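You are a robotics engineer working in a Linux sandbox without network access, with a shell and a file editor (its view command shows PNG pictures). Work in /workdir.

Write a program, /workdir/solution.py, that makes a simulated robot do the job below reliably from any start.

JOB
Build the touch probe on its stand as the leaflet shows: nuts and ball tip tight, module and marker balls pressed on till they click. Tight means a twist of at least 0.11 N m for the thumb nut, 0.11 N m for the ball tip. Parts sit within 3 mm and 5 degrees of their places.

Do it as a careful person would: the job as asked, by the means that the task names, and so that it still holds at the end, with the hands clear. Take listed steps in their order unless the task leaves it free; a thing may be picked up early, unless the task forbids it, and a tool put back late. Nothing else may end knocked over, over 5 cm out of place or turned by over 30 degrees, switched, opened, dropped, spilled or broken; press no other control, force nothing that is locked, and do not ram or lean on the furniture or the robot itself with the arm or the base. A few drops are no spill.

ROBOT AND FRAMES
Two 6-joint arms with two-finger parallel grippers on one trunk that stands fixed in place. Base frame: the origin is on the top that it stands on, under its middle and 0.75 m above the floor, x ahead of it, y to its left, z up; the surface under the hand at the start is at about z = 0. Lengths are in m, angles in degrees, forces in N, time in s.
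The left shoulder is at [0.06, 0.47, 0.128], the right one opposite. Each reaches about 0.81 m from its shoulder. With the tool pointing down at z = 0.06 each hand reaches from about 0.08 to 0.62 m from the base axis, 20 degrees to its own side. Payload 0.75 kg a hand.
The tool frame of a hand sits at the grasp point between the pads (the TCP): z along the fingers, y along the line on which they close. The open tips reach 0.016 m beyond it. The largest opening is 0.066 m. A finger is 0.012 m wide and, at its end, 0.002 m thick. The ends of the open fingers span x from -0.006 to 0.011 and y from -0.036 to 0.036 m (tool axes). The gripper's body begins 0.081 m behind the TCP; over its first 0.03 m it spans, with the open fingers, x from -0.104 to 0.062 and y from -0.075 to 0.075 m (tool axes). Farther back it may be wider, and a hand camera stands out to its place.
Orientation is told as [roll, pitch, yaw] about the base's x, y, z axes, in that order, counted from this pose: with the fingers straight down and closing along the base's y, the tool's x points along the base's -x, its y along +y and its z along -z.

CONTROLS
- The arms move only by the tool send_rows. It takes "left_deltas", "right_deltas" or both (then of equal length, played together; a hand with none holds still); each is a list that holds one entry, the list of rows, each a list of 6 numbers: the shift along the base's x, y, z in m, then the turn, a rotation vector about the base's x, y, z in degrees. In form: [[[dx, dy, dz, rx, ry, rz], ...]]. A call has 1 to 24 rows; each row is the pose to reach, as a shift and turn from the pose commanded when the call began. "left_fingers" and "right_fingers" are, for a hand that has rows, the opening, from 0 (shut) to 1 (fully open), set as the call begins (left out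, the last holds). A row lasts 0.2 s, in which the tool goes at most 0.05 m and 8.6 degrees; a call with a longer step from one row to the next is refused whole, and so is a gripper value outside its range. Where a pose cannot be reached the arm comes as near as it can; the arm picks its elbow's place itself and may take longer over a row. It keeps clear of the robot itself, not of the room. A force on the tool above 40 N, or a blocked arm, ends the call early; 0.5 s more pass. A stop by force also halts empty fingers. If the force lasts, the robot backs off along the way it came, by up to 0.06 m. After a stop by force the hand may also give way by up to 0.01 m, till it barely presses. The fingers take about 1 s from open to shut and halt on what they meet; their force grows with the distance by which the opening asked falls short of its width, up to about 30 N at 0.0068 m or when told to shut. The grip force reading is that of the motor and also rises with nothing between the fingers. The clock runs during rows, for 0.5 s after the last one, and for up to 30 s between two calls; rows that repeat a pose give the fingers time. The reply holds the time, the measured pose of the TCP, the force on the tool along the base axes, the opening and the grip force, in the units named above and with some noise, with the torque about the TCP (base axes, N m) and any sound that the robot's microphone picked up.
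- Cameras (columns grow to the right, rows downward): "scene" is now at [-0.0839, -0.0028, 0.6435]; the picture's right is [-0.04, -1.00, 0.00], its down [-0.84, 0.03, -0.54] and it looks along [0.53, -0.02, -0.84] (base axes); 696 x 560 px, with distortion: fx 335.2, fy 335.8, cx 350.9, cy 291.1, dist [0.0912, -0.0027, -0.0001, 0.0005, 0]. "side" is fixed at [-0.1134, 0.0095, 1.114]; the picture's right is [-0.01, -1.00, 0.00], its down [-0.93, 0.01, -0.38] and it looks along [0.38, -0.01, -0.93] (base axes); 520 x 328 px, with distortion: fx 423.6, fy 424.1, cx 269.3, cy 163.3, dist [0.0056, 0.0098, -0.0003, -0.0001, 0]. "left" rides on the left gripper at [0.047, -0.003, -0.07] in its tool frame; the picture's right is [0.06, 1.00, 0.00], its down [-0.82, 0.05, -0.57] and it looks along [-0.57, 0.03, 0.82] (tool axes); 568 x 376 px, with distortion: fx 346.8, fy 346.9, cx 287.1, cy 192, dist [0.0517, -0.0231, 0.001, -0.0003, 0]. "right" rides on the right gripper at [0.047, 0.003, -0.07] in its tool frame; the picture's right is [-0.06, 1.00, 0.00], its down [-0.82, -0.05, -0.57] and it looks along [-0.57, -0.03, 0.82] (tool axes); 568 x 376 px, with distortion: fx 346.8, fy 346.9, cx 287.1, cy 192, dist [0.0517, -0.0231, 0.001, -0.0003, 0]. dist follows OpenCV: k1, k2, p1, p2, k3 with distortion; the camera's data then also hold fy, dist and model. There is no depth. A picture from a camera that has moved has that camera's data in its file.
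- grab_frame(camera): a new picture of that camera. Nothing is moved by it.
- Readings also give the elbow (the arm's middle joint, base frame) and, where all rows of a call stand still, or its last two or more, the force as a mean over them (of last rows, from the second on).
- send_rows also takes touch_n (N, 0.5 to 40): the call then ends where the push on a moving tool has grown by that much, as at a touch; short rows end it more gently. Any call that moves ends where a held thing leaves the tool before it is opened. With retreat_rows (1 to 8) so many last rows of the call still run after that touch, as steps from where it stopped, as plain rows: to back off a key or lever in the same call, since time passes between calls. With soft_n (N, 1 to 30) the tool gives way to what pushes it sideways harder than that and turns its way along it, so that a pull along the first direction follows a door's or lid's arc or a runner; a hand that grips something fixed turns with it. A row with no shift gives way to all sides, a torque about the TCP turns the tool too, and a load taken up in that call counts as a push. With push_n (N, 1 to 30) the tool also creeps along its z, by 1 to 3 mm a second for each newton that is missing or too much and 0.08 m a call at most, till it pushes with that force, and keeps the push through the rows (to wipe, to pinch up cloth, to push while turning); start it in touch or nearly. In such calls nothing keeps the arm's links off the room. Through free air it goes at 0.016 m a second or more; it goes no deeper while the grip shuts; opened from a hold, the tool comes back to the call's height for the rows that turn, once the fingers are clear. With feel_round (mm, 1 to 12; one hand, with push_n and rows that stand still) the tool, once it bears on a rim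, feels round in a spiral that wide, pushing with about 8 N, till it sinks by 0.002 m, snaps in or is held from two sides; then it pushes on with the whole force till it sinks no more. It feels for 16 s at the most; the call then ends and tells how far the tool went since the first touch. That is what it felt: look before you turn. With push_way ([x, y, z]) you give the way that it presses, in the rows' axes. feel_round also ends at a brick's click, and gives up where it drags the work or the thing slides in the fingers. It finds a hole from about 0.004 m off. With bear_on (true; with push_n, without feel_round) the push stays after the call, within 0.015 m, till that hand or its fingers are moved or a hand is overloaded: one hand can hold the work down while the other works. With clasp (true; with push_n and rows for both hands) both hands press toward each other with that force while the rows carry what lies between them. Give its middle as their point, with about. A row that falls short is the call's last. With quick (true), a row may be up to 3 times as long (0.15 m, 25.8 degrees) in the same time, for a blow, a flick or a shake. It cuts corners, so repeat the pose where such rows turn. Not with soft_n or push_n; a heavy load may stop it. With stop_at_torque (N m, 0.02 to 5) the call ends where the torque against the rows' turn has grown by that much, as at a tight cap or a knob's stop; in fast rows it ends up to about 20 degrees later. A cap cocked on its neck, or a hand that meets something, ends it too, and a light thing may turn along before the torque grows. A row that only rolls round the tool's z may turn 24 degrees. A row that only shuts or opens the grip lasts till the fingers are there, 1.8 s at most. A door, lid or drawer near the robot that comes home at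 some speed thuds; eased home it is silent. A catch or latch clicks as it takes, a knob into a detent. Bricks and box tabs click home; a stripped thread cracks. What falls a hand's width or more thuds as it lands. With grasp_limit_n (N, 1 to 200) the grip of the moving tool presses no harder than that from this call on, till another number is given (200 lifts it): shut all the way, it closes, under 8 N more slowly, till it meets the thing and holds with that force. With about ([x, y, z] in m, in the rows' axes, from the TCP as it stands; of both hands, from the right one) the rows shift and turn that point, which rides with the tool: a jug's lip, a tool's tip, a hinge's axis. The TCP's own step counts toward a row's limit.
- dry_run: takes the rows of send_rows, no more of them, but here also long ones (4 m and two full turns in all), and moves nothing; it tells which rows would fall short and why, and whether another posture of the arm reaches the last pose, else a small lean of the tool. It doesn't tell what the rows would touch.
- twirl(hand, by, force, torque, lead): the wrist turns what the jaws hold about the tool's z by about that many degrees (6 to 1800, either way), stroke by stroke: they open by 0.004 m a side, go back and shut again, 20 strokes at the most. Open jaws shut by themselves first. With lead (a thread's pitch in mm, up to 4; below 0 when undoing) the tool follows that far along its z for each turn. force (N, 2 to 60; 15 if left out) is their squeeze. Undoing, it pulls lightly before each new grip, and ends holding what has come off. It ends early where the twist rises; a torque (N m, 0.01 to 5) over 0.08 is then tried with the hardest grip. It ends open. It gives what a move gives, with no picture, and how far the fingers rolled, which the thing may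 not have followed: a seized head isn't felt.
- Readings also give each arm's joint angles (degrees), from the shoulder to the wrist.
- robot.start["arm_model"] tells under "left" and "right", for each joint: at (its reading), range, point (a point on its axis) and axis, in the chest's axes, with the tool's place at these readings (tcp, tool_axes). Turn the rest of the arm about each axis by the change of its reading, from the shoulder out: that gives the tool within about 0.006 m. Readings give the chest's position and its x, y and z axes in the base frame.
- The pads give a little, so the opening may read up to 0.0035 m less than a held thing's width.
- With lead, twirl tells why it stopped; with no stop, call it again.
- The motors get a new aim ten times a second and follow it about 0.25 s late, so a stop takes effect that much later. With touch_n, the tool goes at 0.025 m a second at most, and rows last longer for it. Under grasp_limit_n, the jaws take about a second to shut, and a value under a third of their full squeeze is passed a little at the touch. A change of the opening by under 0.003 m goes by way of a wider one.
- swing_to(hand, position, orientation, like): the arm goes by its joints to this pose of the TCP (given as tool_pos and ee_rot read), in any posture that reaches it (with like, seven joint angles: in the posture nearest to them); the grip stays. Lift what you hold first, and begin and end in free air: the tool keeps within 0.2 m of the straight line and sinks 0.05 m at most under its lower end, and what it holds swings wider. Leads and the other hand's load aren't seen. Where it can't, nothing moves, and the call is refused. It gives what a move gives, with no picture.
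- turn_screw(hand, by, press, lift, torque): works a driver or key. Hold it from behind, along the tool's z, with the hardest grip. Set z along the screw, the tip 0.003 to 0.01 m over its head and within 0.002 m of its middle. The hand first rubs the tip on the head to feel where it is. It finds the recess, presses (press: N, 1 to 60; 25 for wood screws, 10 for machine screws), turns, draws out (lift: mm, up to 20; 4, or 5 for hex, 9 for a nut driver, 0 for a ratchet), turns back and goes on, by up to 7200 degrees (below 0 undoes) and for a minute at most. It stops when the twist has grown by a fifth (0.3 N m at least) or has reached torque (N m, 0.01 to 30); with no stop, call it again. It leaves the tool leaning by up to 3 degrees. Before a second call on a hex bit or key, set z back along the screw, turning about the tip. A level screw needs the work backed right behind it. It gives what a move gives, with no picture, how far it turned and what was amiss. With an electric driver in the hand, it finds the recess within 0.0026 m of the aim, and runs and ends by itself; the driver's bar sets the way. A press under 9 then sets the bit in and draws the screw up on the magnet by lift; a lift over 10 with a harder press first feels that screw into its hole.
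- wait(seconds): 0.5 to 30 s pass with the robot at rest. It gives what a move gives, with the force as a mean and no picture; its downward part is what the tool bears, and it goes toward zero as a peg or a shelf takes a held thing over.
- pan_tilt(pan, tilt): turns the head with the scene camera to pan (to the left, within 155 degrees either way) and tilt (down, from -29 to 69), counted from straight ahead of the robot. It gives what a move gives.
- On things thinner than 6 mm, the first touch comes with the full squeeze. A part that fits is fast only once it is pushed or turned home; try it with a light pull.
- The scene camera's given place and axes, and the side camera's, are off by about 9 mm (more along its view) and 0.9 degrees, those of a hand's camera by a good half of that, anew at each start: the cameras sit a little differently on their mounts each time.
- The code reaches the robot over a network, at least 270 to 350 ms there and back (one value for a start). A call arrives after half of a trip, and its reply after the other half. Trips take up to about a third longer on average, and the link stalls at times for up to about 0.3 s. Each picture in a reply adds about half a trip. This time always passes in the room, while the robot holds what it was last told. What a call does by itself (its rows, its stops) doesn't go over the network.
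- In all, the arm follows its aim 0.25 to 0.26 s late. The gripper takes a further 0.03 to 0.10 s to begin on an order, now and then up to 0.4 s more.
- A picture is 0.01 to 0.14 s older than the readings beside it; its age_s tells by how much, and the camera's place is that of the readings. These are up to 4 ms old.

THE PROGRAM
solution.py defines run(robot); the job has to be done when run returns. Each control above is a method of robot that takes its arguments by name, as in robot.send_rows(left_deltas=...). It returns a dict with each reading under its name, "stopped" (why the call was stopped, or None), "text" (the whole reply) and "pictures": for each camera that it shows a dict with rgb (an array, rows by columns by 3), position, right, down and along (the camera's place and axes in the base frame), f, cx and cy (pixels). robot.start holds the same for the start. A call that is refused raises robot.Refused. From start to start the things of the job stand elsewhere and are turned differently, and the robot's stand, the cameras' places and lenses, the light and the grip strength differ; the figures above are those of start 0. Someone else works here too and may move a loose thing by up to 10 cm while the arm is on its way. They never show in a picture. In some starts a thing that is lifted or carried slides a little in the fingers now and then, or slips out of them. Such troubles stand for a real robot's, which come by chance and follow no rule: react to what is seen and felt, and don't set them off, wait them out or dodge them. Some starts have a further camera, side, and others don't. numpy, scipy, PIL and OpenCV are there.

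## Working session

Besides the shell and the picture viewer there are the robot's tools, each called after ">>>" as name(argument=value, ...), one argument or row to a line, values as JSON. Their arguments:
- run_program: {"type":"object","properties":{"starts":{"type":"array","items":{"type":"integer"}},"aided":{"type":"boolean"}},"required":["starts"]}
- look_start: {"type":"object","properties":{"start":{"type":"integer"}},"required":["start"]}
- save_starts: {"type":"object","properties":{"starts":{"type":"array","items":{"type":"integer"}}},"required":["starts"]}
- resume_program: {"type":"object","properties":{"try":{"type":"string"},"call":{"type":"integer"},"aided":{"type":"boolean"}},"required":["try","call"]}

Start 0 reads:
t: 0.0
left_tool_pos: [0.342, 0.086, 0.219]
left_ee_rot: [0.7, 0.5, -0.3]
left_ft_force: [-0.8, 0.1, 0.0]
left_moment: [-0.01, -0.02, 0.01]
left_opening: 0.066
left_gripper_force: 0.1
left_joint angles: [53.7, 25.5, 0.0, 55.8, 0.0, 99.6, 53.4]
left_elbow: [0.1708, 0.3233, 0.3736]
right_tool_pos: [0.3222, -0.1441, 0.2198]
right_ee_rot: [-0.7, 0.5, 0.2]
right_ft_force: [0.7, -0.5, -0.6]
right_moment: [-0.02, -0.01, 0.0]
right_opening: 0.066
right_gripper_force: 0.1
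right_joint angles: [51.2, 12.2, 0.0, 75.7, 0.0, 93.0, 50.9]
right_elbow: [0.1373, -0.375, 0.4086]
chest position: [-0.0001, 0.0, 0.1281]
chest axes: [[1.0, -0.0002, 0.0], [0.0002, 1.0, 0.0], [0.0, 0.0, 1.0]]
head pan, tilt: [-2.2, 57.6]
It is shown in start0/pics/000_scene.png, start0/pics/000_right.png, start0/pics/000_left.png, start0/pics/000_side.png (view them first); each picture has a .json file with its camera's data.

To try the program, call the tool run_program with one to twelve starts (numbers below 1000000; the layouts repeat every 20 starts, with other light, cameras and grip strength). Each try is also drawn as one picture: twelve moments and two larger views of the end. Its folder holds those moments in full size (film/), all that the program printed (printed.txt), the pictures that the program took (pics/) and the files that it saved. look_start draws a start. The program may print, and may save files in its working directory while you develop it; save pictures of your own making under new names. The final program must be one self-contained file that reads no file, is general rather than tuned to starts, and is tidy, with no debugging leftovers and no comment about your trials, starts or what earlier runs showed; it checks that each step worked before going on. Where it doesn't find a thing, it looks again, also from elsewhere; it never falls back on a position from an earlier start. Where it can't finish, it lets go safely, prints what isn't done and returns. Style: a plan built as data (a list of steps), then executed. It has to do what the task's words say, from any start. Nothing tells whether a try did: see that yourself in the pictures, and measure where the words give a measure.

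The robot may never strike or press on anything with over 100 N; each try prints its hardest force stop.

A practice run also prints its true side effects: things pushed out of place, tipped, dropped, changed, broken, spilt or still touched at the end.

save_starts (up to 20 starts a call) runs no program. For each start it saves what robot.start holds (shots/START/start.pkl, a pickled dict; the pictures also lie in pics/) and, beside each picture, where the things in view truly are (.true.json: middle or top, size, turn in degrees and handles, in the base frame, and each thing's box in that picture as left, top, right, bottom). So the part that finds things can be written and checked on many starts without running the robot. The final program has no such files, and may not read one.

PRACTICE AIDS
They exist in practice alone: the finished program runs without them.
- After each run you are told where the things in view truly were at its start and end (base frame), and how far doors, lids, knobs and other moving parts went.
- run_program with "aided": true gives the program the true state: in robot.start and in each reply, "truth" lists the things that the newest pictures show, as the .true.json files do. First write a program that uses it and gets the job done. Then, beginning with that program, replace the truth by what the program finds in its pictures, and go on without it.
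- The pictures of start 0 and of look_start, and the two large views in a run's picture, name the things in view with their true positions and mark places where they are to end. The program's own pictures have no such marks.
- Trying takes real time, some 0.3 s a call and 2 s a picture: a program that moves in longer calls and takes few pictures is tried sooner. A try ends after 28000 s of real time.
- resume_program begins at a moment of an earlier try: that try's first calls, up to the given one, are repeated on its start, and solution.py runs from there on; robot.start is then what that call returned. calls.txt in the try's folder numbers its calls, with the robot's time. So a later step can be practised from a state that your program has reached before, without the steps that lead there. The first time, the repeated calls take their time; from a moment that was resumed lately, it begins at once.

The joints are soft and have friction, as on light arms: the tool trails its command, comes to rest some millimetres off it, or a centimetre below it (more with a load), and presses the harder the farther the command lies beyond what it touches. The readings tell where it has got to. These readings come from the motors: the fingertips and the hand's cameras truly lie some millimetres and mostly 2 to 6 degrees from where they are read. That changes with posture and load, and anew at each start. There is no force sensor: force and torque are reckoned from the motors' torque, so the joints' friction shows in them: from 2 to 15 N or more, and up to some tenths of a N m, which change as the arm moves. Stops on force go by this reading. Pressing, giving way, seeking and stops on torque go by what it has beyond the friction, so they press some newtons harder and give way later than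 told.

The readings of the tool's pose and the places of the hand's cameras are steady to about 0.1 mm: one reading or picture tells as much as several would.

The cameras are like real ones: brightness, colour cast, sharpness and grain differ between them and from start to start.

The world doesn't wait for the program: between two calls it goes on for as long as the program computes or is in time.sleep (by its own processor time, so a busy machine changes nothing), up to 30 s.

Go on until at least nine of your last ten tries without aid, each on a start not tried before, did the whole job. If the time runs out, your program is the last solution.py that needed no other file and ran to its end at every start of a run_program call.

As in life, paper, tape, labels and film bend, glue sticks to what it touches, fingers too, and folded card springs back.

```bash
cd /workdir && ls -laR . | head -50 && cat start0/pics/*.json; nproc; free -g; python3 -c "import cv2, numpy, scipy; print(cv2.__version__, numpy.__version__, scipy.__version__)"; python3 --version
```

```text
.:
total 16
drwxr-xr-x  4 agent agent 4096 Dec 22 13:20 .
drwxr-xr-x 22 root  root  4096 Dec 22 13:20 ..
drwxr-xr-x  2 agent agent 4096 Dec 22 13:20 pics
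drwxr-xr-x  3 agent agent 4096 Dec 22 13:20 start0

./pics:
total 8
drwxr-xr-x 2 agent agent 4096 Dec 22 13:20 .
drwxr-xr-x 4 agent agent 4096 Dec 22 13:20 ..

./start0:
total 12
drwxr-xr-x 3 agent agent 4096 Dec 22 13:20 .
drwxr-xr-x 4 agent agent 4096 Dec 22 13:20 ..
drwxr-xr-x 2 agent agent 4096 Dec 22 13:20 pics

./start0/pics:
total 1196
drwxr-xr-x 2 agent agent   4096 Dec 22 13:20 .
drwxr-xr-x 3 agent agent   4096 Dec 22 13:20 ..
-rw-r--r-- 1 agent agent    275 Jan  1  1970 000_left.json
-rw-r--r-- 1 agent agent 224357 Jan  1  1970 000_left.png
-rw-r--r-- 1 agent agent    277 Jan  1  1970 000_right.json
-rw-r--r-- 1 agent agent 237051 Jan  1  1970 000_right.png
-rw-r--r-- 1 agent agent    280 Jan  1  1970 000_scene.json
-rw-r--r-- 1 agent agent 476161 Jan  1  1970 000_scene.png
-rw-r--r-- 1 agent agent    278 Jan  1  1970 000_side.json
-rw-r--r-- 1 agent agent 256558 Jan  1  1970 000_side.png
{"position": [0.295, 0.0822, 0.2892], "right": [-0.0548, 0.9984, 0.0149], "down": [0.8213, 0.0366, 0.5694], "along": [0.5679, 0.0435, -0.8219], "f": 346.8, "cx": 287.1, "cy": 192.0, "fy": 346.9, "dist": [0.0517, -0.0231, 0.001, -0.0003, 0], "model": "radial", "age_s": 0.035}{"position": [0.2758, -0.1405, 0.2902], "right": [0.0558, 0.9984, -0.0101], "down": [0.8216, -0.0401, 0.5687], "along": [0.5673, -0.04, -0.8225], "f": 346.8, "cx": 287.1, "cy": 192.0, "fy": 346.9, "dist": [0.0517, -0.0231, 0.001, -0.0003, 0], "model": "radial", "age_s": 0.023}{"position": [-0.0839, -0.0028, 0.6435], "right": [-0.0385, -0.9993, 0.0], "down": [-0.8441, 0.0325, -0.5351], "along": [0.5347, -0.0206, -0.8448], "f": 335.2, "cx": 350.9, "cy": 291.1, "fy": 335.8, "dist": [0.0912, -0.0027, -0.0001, 0.0005, 0], "model": "radial", "age_s": 0.043}{"position": [-0.1134, 0.0095, 1.114], "right": [-0.0143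, -0.9999, 0.0], "down": [-0.9252, 0.0133, -0.3792], "along": [0.3792, -0.0054, -0.9253], "f": 423.6, "cx": 269.3, "cy": 163.3, "fy": 424.1, "dist": [0.0056, 0.0098, -0.0003, -0.0001, 0], "model": "radial", "age_s": 0.116}2
               total        used        free      shared  buff/cache   available
Mem:               3           0           3           0           0           3
Swap:              0           0           0
4.12.0 2.3.5 1.16.1
Python 3.13.15
```

View /workdir/start0/pics/000_scene.png

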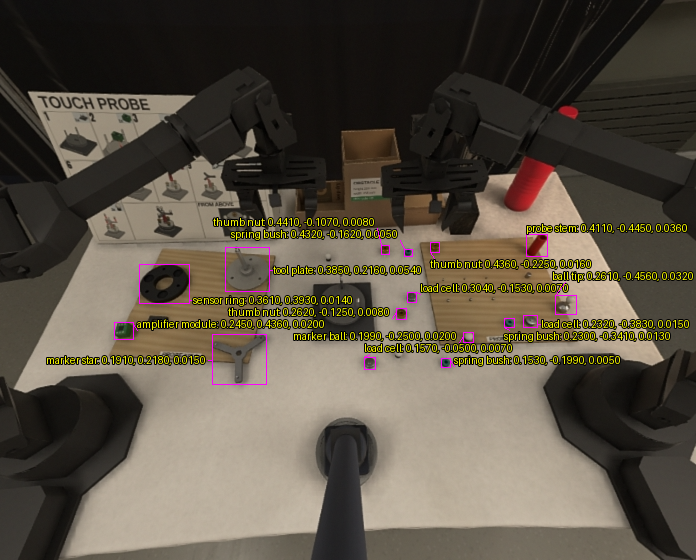

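View /workdir/start0/pics/000_right.png

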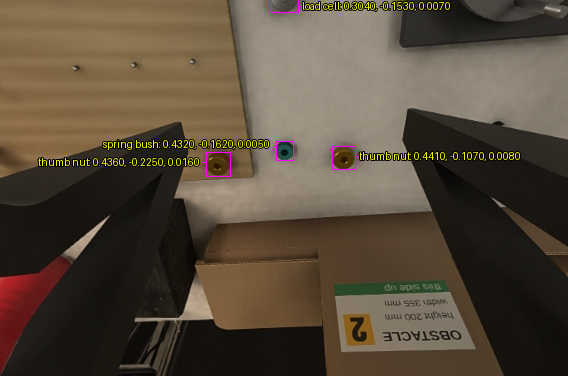

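View /workdir/start0/pics/000_left.png

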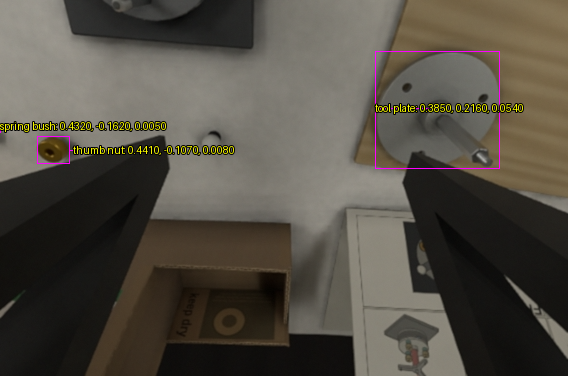

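View /workdir/start0/pics/000_side.png

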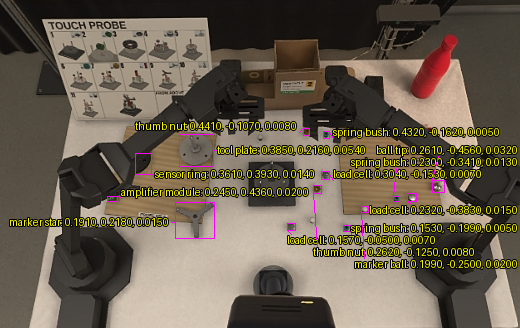

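>>> save_starts(
  starts=[0,1,2,3,4,5,6,7,8,9,10,11,12,13,14,15,16,17,18,19],
)

```text
shots/0: start.pkl, pics/000_scene.true.json, pics/000_right.true.json, pics/000_left.true.json, pics/000_side.true.json
shots/1: start.pkl, pics/000_scene.true.json, pics/000_right.true.json, pics/000_left.true.json, pics/000_side.true.json
shots/2: start.pkl, pics/000_scene.true.json, pics/000_right.true.json, pics/000_left.true.json, pics/000_side.true.json
shots/3: start.pkl, pics/000_scene.true.json, pics/000_right.true.json, pics/000_left.true.json, pics/000_side.true.json
shots/4: start.pkl, pics/000_scene.true.json, pics/000_right.true.json, pics/000_left.true.json, pics/000_side.true.json
shots/5: start.pkl, pics/000_scene.true.json, pics/000_right.true.json, pics/000_left.true.json, pics/000_side.true.json
shots/6: start.pkl, pics/000_scene.true.json, pics/000_right.true.json, pics/000_left.true.json, pics/000_side.true.json
shots/7: start.pkl, pics/000_scene.true.json, pics/000_right.true.json, pics/000_left.true.json, pics/000_side.true.json
shots/8: start.pkl, pics/000_scene.true.json, pics/000_right.true.json, pics/000_left.true.json, pics/000_side.true.json
shots/9: start.pkl, pics/000_scene.true.json, pics/000_right.true.json, pics/000_left.true.json, pics/000_side.true.json
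shots/10: start.pkl, pics/000_scene.true.json, pics/000_right.true.json, pics/000_left.true.json, pics/000_side.true.json
shots/11: start.pkl, pics/000_scene.true.json, pics/000_right.true.json, pics/000_left.true.json, pics/000_side.true.json
shots/12: start.pkl, pics/000_scene.true.json, pics/000_right.true.json, pics/000_left.true.json, pics/000_side.true.json
shots/13: start.pkl, pics/000_scene.true.json, pics/000_right.true.json, pics/000_left.true.json, pics/000_side.true.json
shots/14: start.pkl, pics/000_scene.true.json, pics/000_right.true.json, pics/000_left.true.json, pics/000_side.true.json
shots/15: start.pkl, pics/000_scene.true.json, pics/000_right.true.json, pics/000_left.true.json, pics/000_side.true.json
shots/16: start.pkl, pics/000_scene.true.json, pics/000_right.true.json, pics/000_left.true.json, pics/000_side.true.json
shots/17: start.pkl, pics/000_scene.true.json, pics/000_right.true.json, pics/000_left.true.json, pics/000_side.true.json
shots/18: start.pkl, pics/000_scene.true.json, pics/000_right.true.json, pics/000_left.true.json, pics/000_side.true.json
shots/19: start.pkl, pics/000_scene.true.json, pics/000_right.true.json, pics/000_left.true.json, pics/000_side.true.json
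```

```bash
cd /workdir && ls -R shots/0 && for c in scene right left side; do echo == $c; cat shots/0/pics/000_$c.true.json; echo; done; python3 -c "
import pickle
s=pickle.load(open('shots/0/start.pkl','rb'))
for k,v in s.items():
    if k=='pictures':
        for c,p in v.items(): print(c,{a:(b if a!='rgb' else b.shape) for a,b in p.items()})
    else: print(k,repr(v))
"
```

```text
shots/0:
pics
start.pkl

shots/0/pics:
000_left.json
000_left.png
000_left.true.json
000_right.json
000_right.png
000_right.true.json
000_scene.json
000_scene.png
000_scene.true.json
000_side.json
000_side.png
000_side.true.json
== scene
{"time_s": 0.0, "things": [{"name": "sensor ring", "centre": [0.361, 0.393, 0.014], "size": [0.096, 0.095, 0.012], "yaw": 42.0, "tilt": 0, "foot_top_z": [0.008, 0.02], "box": [139, 264, 189, 303]}, {"name": "load cell", "centre": [0.157, -0.05, 0.007], "size": [0.02, 0.02, 0.014], "yaw": 175.0, "tilt": 0, "foot_top_z": [0.0, 0.014], "box": [364, 357, 375, 369]}, {"name": "load cell", "centre": [0.304, -0.153, 0.007], "size": [0.02, 0.02, 0.014], "yaw": -30.0, "tilt": 0, "foot_top_z": [0.0, 0.014], "box": [407, 292, 416, 302]}, {"name": "load cell", "centre": [0.232, -0.383, 0.015], "size": [0.02, 0.02, 0.014], "yaw": -109.0, "tilt": 0, "foot_top_z": [0.008, 0.022], "box": [523, 315, 537, 327]}, {"name": "tool plate", "centre": [0.385, 0.216, 0.054], "size": [0.096, 0.095, 0.093], "yaw": 26.0, "tilt": 0, "foot_top_z": [0.008, 0.101], "box": [225, 247, 269, 291]}, {"name": "spring bush", "centre": [0.153, -0.199, 0.005], "size": [0.016, 0.015, 0.01], "yaw": -177.0, "tilt": 0, "foot_top_z": [0.0, 0.01], "box": [441, 358, 450, 367]}, {"name": "spring bush", "centre": [0.23, -0.341, 0.013], "size": [0.016, 0.015, 0.01], "yaw": 76.0, "tilt": 0, "foot_top_z": [0.008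, 0.018], "box": [504, 318, 514, 327]}, {"name": "spring bush", "centre": [0.432, -0.162, 0.005], "size": [0.016, 0.015, 0.01], "yaw": -141.0, "tilt": 0, "foot_top_z": [0.0, 0.01], "box": [404, 249, 412, 256]}, {"name": "probe stem", "centre": [0.411, -0.445, 0.036], "size": [0.021, 0.02, 0.055], "yaw": 119.0, "tilt": 0, "foot_top_z": [0.008, 0.063], "box": [526, 234, 547, 256]}, {"name": "marker star", "centre": [0.191, 0.218, 0.015], "size": [0.107, 0.093, 0.014], "yaw": 157.0, "tilt": 0, "foot_top_z": [0.008, 0.023], "box": [212, 334, 266, 384]}, {"name": "amplifier module", "centre": [0.245, 0.436, 0.02], "size": [0.026, 0.02, 0.023], "yaw": -174.0, "tilt": 0, "foot_top_z": [0.008, 0.031], "box": [114, 322, 133, 339]}, {"name": "thumb nut", "centre": [0.441, -0.107, 0.008], "size": [0.02, 0.019, 0.015], "yaw": 146.0, "tilt": 0, "foot_top_z": [0.0, 0.015], "box": [381, 245, 389, 254]}, {"name": "thumb nut", "centre": [0.436, -0.225, 0.016], "size": [0.02, 0.019, 0.015], "yaw": 170.0, "tilt": 0, "foot_top_z": [0.008, 0.023], "box": [430, 242, 439, 252]}, {"name": "thumb nut", "centre": [0.262, -0.125, 0.008], "size": [0.02, 0.019, 0.015], "yaw": 28.0, "tilt": 0, "foot_top_z": [0.0, 0.015], "box": [396, 308, 406, 319]}, {"name": "ball tip", "centre": [0.261, -0.456, 0.032], "size": [0.022, 0.021, 0.047], "yaw": 66.0, "tilt": 0, "foot_top_z": [0.008, 0.055], "box": [555, 295, 576, 314]}, {"name": "marker ball", "centre": [0.199, -0.25, 0.02], "size": [0.016, 0.016, 0.023], "yaw": 104.0, "tilt": 0, "foot_top_z": [0.008, 0.031], "box": [463, 332, 473, 342]}]}
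== right
{"time_s": 0.0, "things": [{"name": "sensor ring", "centre": [0.361, 0.393, 0.014], "size": [0.096, 0.095, 0.012], "yaw": 42.0, "tilt": 0, "foot_top_z": [0.008, 0.02]}, {"name": "load cell", "centre": [0.157, -0.05, 0.007], "size": [0.02, 0.02, 0.014], "yaw": 175.0, "tilt": 0, "foot_top_z": [0.0, 0.014]}, {"name": "load cell", "centre": [0.304, -0.153, 0.007], "size": [0.02, 0.02, 0.014], "yaw": -30.0, "tilt": 0, "foot_top_z": [0.0, 0.014], "box": [271, -1, 298, 12]}, {"name": "load cell", "centre": [0.232, -0.383, 0.015], "size": [0.02, 0.02, 0.014], "yaw": -109.0, "tilt": 0, "foot_top_z": [0.008, 0.022]}, {"name": "tool plate", "centre": [0.385, 0.216, 0.054], "size": [0.096, 0.095, 0.093], "yaw": 26.0, "tilt": 0, "foot_top_z": [0.008, 0.101]}, {"name": "spring bush", "centre": [0.153, -0.199, 0.005], "size": [0.016, 0.015, 0.01], "yaw": -177.0, "tilt": 0, "foot_top_z": [0.0, 0.01]}, {"name": "spring bush", "centre": [0.23, -0.341, 0.013], "size": [0.016, 0.015, 0.01], "yaw": 76.0, "tilt": 0, "foot_top_z": [0.008, 0.018]}, {"name": "spring bush", "centre": [0.432, -0.162, 0.005], "size": [0.016, 0.015, 0.01], "yaw": -141.0, "tilt": 0, "foot_top_z": [0.0, 0.01], "box": [276, 141, 293, 160]}, {"name": "probe stem", "centre": [0.411, -0.445, 0.036], "size": [0.021, 0.02, 0.055], "yaw": 119.0, "tilt": 0, "foot_top_z": [0.008, 0.063]}, {"name": "marker star", "centre": [0.191, 0.218, 0.015], "size": [0.107, 0.093, 0.014], "yaw": 157.0, "tilt": 0, "foot_top_z": [0.008, 0.023]}, {"name": "amplifier module", "centre": [0.245, 0.436, 0.02], "size": [0.026, 0.02, 0.023], "yaw": -174.0, "tilt": 0, "foot_top_z": [0.008, 0.031]}, {"name": "thumb nut", "centre": [0.441, -0.107, 0.008], "size": [0.02, 0.019, 0.015], "yaw": 146.0, "tilt": 0, "foot_top_z": [0.0, 0.015], "box":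 [332, 146, 355, 169]}, {"name": "thumb nut", "centre": [0.436, -0.225, 0.016], "size": [0.02, 0.019, 0.015], "yaw": 170.0, "tilt": 0, "foot_top_z": [0.008, 0.023], "box": [206, 152, 230, 176]}, {"name": "thumb nut", "centre": [0.262, -0.125, 0.008], "size": [0.02, 0.019, 0.015], "yaw": 28.0, "tilt": 0, "foot_top_z": [0.0, 0.015]}, {"name": "ball tip", "centre": [0.261, -0.456, 0.032], "size": [0.022, 0.021, 0.047], "yaw": 66.0, "tilt": 0, "foot_top_z": [0.008, 0.055]}, {"name": "marker ball", "centre": [0.199, -0.25, 0.02], "size": [0.016, 0.016, 0.023], "yaw": 104.0, "tilt": 0, "foot_top_z": [0.008, 0.031]}]}
== left
{"time_s": 0.0, "things": [{"name": "sensor ring", "centre": [0.361, 0.393, 0.014], "size": [0.096, 0.095, 0.012], "yaw": 42.0, "tilt": 0, "foot_top_z": [0.008, 0.02]}, {"name": "load cell", "centre": [0.157, -0.05, 0.007], "size": [0.02, 0.02, 0.014], "yaw": 175.0, "tilt": 0, "foot_top_z": [0.0, 0.014]}, {"name": "load cell", "centre": [0.304, -0.153, 0.007], "size": [0.02, 0.02, 0.014], "yaw": -30.0, "tilt": 0, "foot_top_z": [0.0, 0.014]}, {"name": "load cell", "centre": [0.232, -0.383, 0.015], "size": [0.02, 0.02, 0.014], "yaw": -109.0, "tilt": 0, "foot_top_z": [0.008, 0.022]}, {"name": "tool plate", "centre": [0.385, 0.216, 0.054], "size": [0.096, 0.095, 0.093], "yaw": 26.0, "tilt": 0, "foot_top_z": [0.008, 0.101], "box": [375, 51, 499, 168]}, {"name": "spring bush", "centre": [0.153, -0.199, 0.005], "size": [0.016, 0.015, 0.01], "yaw": -177.0, "tilt": 0, "foot_top_z": [0.0, 0.01]}, {"name": "spring bush", "centre": [0.23, -0.341, 0.013], "size": [0.016, 0.015, 0.01], "yaw": 76.0, "tilt": 0, "foot_top_z": [0.008, 0.018]}, {"name": "spring bush", "centre": [0.432, -0.162, 0.005], "size": [0.016, 0.015, 0.01], "yaw": -141.0, "tilt": 0, "foot_top_z": [0.0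, 0.01], "box": [-8, 126, -1, 143]}, {"name": "probe stem", "centre": [0.411, -0.445, 0.036], "size": [0.021, 0.02, 0.055], "yaw": 119.0, "tilt": 0, "foot_top_z": [0.008, 0.063]}, {"name": "marker star", "centre": [0.191, 0.218, 0.015], "size": [0.107, 0.093, 0.014], "yaw": 157.0, "tilt": 0, "foot_top_z": [0.008, 0.023]}, {"name": "amplifier module", "centre": [0.245, 0.436, 0.02], "size": [0.026, 0.02, 0.023], "yaw": -174.0, "tilt": 0, "foot_top_z": [0.008, 0.031]}, {"name": "thumb nut", "centre": [0.441, -0.107, 0.008], "size": [0.02, 0.019, 0.015], "yaw": 146.0, "tilt": 0, "foot_top_z": [0.0, 0.015], "box": [37, 136, 69, 163]}, {"name": "thumb nut", "centre": [0.436, -0.225, 0.016], "size": [0.02, 0.019, 0.015], "yaw": 170.0, "tilt": 0, "foot_top_z": [0.008, 0.023]}, {"name": "thumb nut", "centre": [0.262, -0.125, 0.008], "size": [0.02, 0.019, 0.015], "yaw": 28.0, "tilt": 0, "foot_top_z": [0.0, 0.015]}, {"name": "ball tip", "centre": [0.261, -0.456, 0.032], "size": [0.022, 0.021, 0.047], "yaw": 66.0, "tilt": 0, "foot_top_z": [0.008, 0.055]}, {"name": "marker ball", "centre": [0.199, -0.25, 0.02], "size": [0.016, 0.016, 0.023], "yaw": 104.0, "tilt": 0, "foot_top_z": [0.008, 0.031]}]}
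== side
{"time_s": 0.0, "things": [{"name": "sensor ring", "centre": [0.361, 0.393, 0.014], "size": [0.096, 0.095, 0.012], "yaw": 42.0, "tilt": 0, "foot_top_z": [0.008, 0.02], "box": [135, 153, 151, 174]}, {"name": "load cell", "centre": [0.157, -0.05, 0.007], "size": [0.02, 0.02, 0.014], "yaw": 175.0, "tilt": 0, "foot_top_z": [0.0, 0.014], "box": [287, 223, 295, 230]}, {"name": "load cell", "centre": [0.304, -0.153, 0.007], "size": [0.02, 0.02, 0.014], "yaw": -30.0, "tilt": 0, "foot_top_z": [0.0, 0.014], "box": [321, 171, 329, 179]}, {"name": "load cell", "centre": [0.232, -0.383, 0.015], "size": [0.02, 0.02, 0.014], "yaw": -109.0, "tilt": 0, "foot_top_z": [0.008, 0.022], "box": [407, 193, 416, 201]}, {"name": "tool plate", "centre": [0.385, 0.216, 0.054], "size": [0.096, 0.095, 0.093], "yaw": 26.0, "tilt": 0, "foot_top_z": [0.008, 0.101], "box": [179, 134, 213, 166]}, {"name": "spring bush", "centre": [0.153, -0.199, 0.005], "size": [0.016, 0.015, 0.01], "yaw": -177.0, "tilt": 0, "foot_top_z": [0.0, 0.01], "box": [343, 225, 350, 231]}, {"name": "spring bush", "centre": [0.23, -0.341, 0.013], "size": [0.016, 0.015, 0.01], "yaw": 76.0, "tilt": 0, "foot_top_z": [0.008, 0.018], "box": [393, 196, 399, 201]}, {"name": "spring bush", "centre": [0.432, -0.162, 0.005], "size": [0.016, 0.015, 0.01], "yaw": -141.0, "tilt": 0, "foot_top_z": [0.0, 0.01], "box": [323, 131, 329, 138]}, {"name": "probe stem", "centre": [0.411, -0.445, 0.036], "size": [0.021, 0.02, 0.055], "yaw": 119.0, "tilt": 0, "foot_top_z": [0.008, 0.063]}, {"name": "marker star", "centre": [0.191, 0.218, 0.015], "size": [0.107, 0.093, 0.014], "yaw": 157.0, "tilt": 0, "foot_top_z": [0.008, 0.023], "box": [175, 202, 214, 238]}, {"name": "amplifier module", "centre": [0.245, 0.436, 0.02], "size": [0.026, 0.02, 0.023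], "yaw": -174.0, "tilt": 0, "foot_top_z": [0.008, 0.031], "box": [107, 196, 117, 201]}, {"name": "thumb nut", "centre": [0.441, -0.107, 0.008], "size": [0.02, 0.019, 0.015], "yaw": 146.0, "tilt": 0, "foot_top_z": [0.0, 0.015], "box": [303, 128, 309, 135]}, {"name": "thumb nut", "centre": [0.436, -0.225, 0.016], "size": [0.02, 0.019, 0.015], "yaw": 170.0, "tilt": 0, "foot_top_z": [0.008, 0.023]}, {"name": "thumb nut", "centre": [0.262, -0.125, 0.008], "size": [0.02, 0.019, 0.015], "yaw": 28.0, "tilt": 0, "foot_top_z": [0.0, 0.015], "box": [313, 185, 321, 193]}, {"name": "ball tip", "centre": [0.261, -0.456, 0.032], "size": [0.022, 0.021, 0.047], "yaw": 66.0, "tilt": 0, "foot_top_z": [0.008, 0.055], "box": [432, 180, 444, 192]}, {"name": "marker ball", "centre": [0.199, -0.25, 0.02], "size": [0.016, 0.016, 0.023], "yaw": 104.0, "tilt": 0, "foot_top_z": [0.008, 0.031], "box": [361, 206, 368, 212]}]}
stopped None
text 't: 0.0\nleft_tool_pos: [0.342, 0.086, 0.219]\nleft_ee_rot: [0.7, 0.5, -0.3]\nleft_ft_force: [-0.8, 0.1, 0.0]\nleft_moment: [-0.01, -0.02, 0.01]\nleft_opening: 0.066\nleft_gripper_force: 0.1\nleft_joint angles: [53.7, 25.5, 0.0, 55.8, 0.0, 99.6, 53.4]\nleft_elbow: [0.1708, 0.3233, 0.3736]\nright_tool_pos: [0.3222, -0.1441, 0.2198]\nright_ee_rot: [-0.7, 0.5, 0.2]\nright_ft_force: [0.7, -0.5, -0.6]\nright_moment: [-0.02, -0.01, 0.0]\nright_opening: 0.066\nright_gripper_force: 0.1\nright_joint angles: [51.2, 12.2, 0.0, 75.7, 0.0, 93.0, 50.9]\nright_elbow: [0.1373, -0.375, 0.4086]\nchest position: [-0.0001, 0.0, 0.1281]\nchest axes: [[1.0, -0.0002, 0.0], [0.0002, 1.0, 0.0], [0.0, 0.0, 1.0]]\nhead pan, tilt: [-2.2, 57.6]'
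t 0.0
left_tool_pos [0.342, 0.086, 0.219]
left_ee_rot [0.7, 0.5, -0.3]
left_ft_force [-0.8, 0.1, 0.0]
left_moment [-0.01, -0.02, 0.01]
left_opening 0.066
left_gripper_force 0.1
left_joint angles [53.7, 25.5, 0.0, 55.8, 0.0, 99.6, 53.4]
left_elbow [0.1708, 0.3233, 0.3736]
right_tool_pos [0.3222, -0.1441, 0.2198]
right_ee_rot [-0.7, 0.5, 0.2]
right_ft_force [0.7, -0.5, -0.6]
right_moment [-0.02, -0.01, 0.0]
right_opening 0.066
right_gripper_force 0.1
right_joint angles [51.2, 12.2, 0.0, 75.7, 0.0, 93.0, 50.9]
right_elbow [0.1373, -0.375, 0.4086]
chest position [-0.0001, 0.0, 0.1281]
chest axes [[1.0, -0.0002, 0.0], [0.0002, 1.0, 0.0], [0.0, 0.0, 1.0]]
head pan, tilt [-2.2, 57.6]
scene {'position': array([-0.0839, -0.0028,  0.6435]), 'right': array([-0.0385, -0.9993,  0.    ]), 'down': array([-0.8441,  0.0325, -0.5351]), 'along': array([ 0.5347, -0.0206, -0.8448]), 'f': 335.2, 'cx': 350.9, 'cy': 291.1, 'fy': 335.8, 'dist': array([ 0.0912, -0.0027, -0.0001,  0.0005,  0.    ]), 'model': 'radial', 'age_s': 0.043, 'rgb': (560, 696, 3)}
right {'position': array([ 0.2758, -0.1405,  0.2902]), 'right': array([ 0.0558,  0.9984, -0.0101]), 'down': array([ 0.8216, -0.0401,  0.5687]), 'along': array([ 0.5673, -0.04  , -0.8225]), 'f': 346.8, 'cx': 287.1, 'cy': 192.0, 'fy': 346.9, 'dist': array([ 0.0517, -0.0231,  0.001 , -0.0003,  0.    ]), 'model': 'radial', 'age_s': 0.023, 'rgb': (376, 568, 3)}
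left {'position': array([0.295 , 0.0822, 0.2892]), 'right': array([-0.0548,  0.9984,  0.0149]), 'down': array([0.8213, 0.0366, 0.5694]), 'along': array([ 0.5679,  0.0435, -0.8219]), 'f': 346.8, 'cx': 287.1, 'cy': 192.0, 'fy': 346.9, 'dist': array([ 0.0517, -0.0231,  0.001 , -0.0003,  0.    ]), 'model': 'radial', 'age_s': 0.035, 'rgb': (376, 568, 3)}
side {'position': array([-0.1134,  0.0095,  1.114 ]), 'right': array([-0.0143, -0.9999,  0.    ]), 'down': array([-0.9252,  0.0133, -0.3792]), 'along': array([ 0.3792, -0.0054, -0.9253]), 'f': 423.6, 'cx': 269.3, 'cy': 163.3, 'fy': 424.1, 'dist': array([ 0.0056,  0.0098, -0.0003, -0.0001,  0.    ]), 'model': 'radial', 'age_s': 0.116, 'rgb': (328, 520, 3)}
arm_model {'left': {'at': [53.71, 25.48, 0.0, 55.83, 0.02, 99.6, 53.35], 'range': [[-175.0, 175.0], [-104.0, 70.0], [0.0, 0.0], [2.0, 178.0], [-175.0, 175.0], [-105.0, 126.0], [-175.0, 175.0]], 'point': [[0.06, 0.47, -0.048], [0.06, 0.47, 0.0], [0.06, 0.47, 0.0], [0.1682, 0.3227, 0.2452], [0.2852, 0.1633, 0.2755], [0.3437, 0.0836, 0.2906], [0.3427, 0.085, 0.1858]], 'axis': [[0.0, 0.0, -1.0], [0.806, 0.5919, 0.0], [0.0, 0.0, 0.0], [0.806, 0.5919, 0.0], [-0.5851, 0.7967, -0.1511], [0.806, 0.5919, -0.0003], [0.0096, -0.0126, 0.9999]], 'slides': [False, False, False, False, False, False, False], 'tcp': [0.3419, 0.0861, 0.0909], 'tool_axes': [[-0.9999, 0.0054, 0.0089], [0.0055, 0.9999, 0.0125], [-0.0088, 0.0126, -0.9999]]}, 'right': {'at': [51.19, 12.21, 0.0, 75.71, 0.02, 92.96, 50.95], 'range': [[-175.0, 175.0], [-104.0, 70.0], [0.0, 0.0], [2.0, 178.0], [-175.0, 175.0], [-105.0, 126.0], [-175.0, 175.0]], 'point': [[0.06, -0.47, -0.048], [0.06, -0.47, 0.0], [0.06, -0.47, 0.0], [0.1363, -0.3752, 0.2806], [0.2615, -0.2194, 0.2879], [0.3242, -0.1416, 0.2915], [0.3231, -0.1428, 0.1868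]], 'axis': [[0.0, 0.0, 1.0], [-0.7792, 0.6267, 0.0], [0.0, 0.0, 0.0], [-0.7792, 0.6267, 0.0], [0.6263, 0.7787, 0.0362], [-0.7792, 0.6267, 0.0004], [-0.01, -0.0117, -0.9999]], 'slides': [False, False, False, False, False, False, False], 'tcp': [0.3222, -0.1439, 0.0918], 'tool_axes': [[-1.0, -0.0034, 0.0092], [-0.0035, 0.9999, -0.0117], [-0.0092, -0.0117, -0.9999]]}}
```

```bash
cd /workdir && mkdir -p tmp && python3 -c "
import cv2, numpy as np
ims=[cv2.imread(f'shots/{i}/pics/000_scene.png') for i in range(20)]
print([im.shape for im in ims])
for k in range(0,20,4):
    a=[im[60:460] for im in ims[k:k+4]]
    cv2.imwrite(f'tmp/sc{k}.png',np.vstack([np.hstack(a[:2]),np.hstack(a[2:])]))
im=cv2.imread('shots/0/pics/000_side.png')
cv2.imwrite('tmp/leaf.png',cv2.resize(im[10:130,40:220],None,fx=7,fy=7,interpolation=cv2.INTER_CUBIC))
"
```

```text
[(560, 696, 3), (560, 696, 3), (560, 696, 3), (560, 696, 3), (560, 696, 3), (560, 696, 3), (560, 696, 3), (560, 696, 3), (560, 696, 3), (560, 696, 3), (560, 696, 3), (560, 696, 3), (560, 696, 3), (560, 696, 3), (560, 696, 3), (560, 696, 3), (560, 696, 3), (560, 696, 3), (560, 696, 3), (560, 696, 3)]
```

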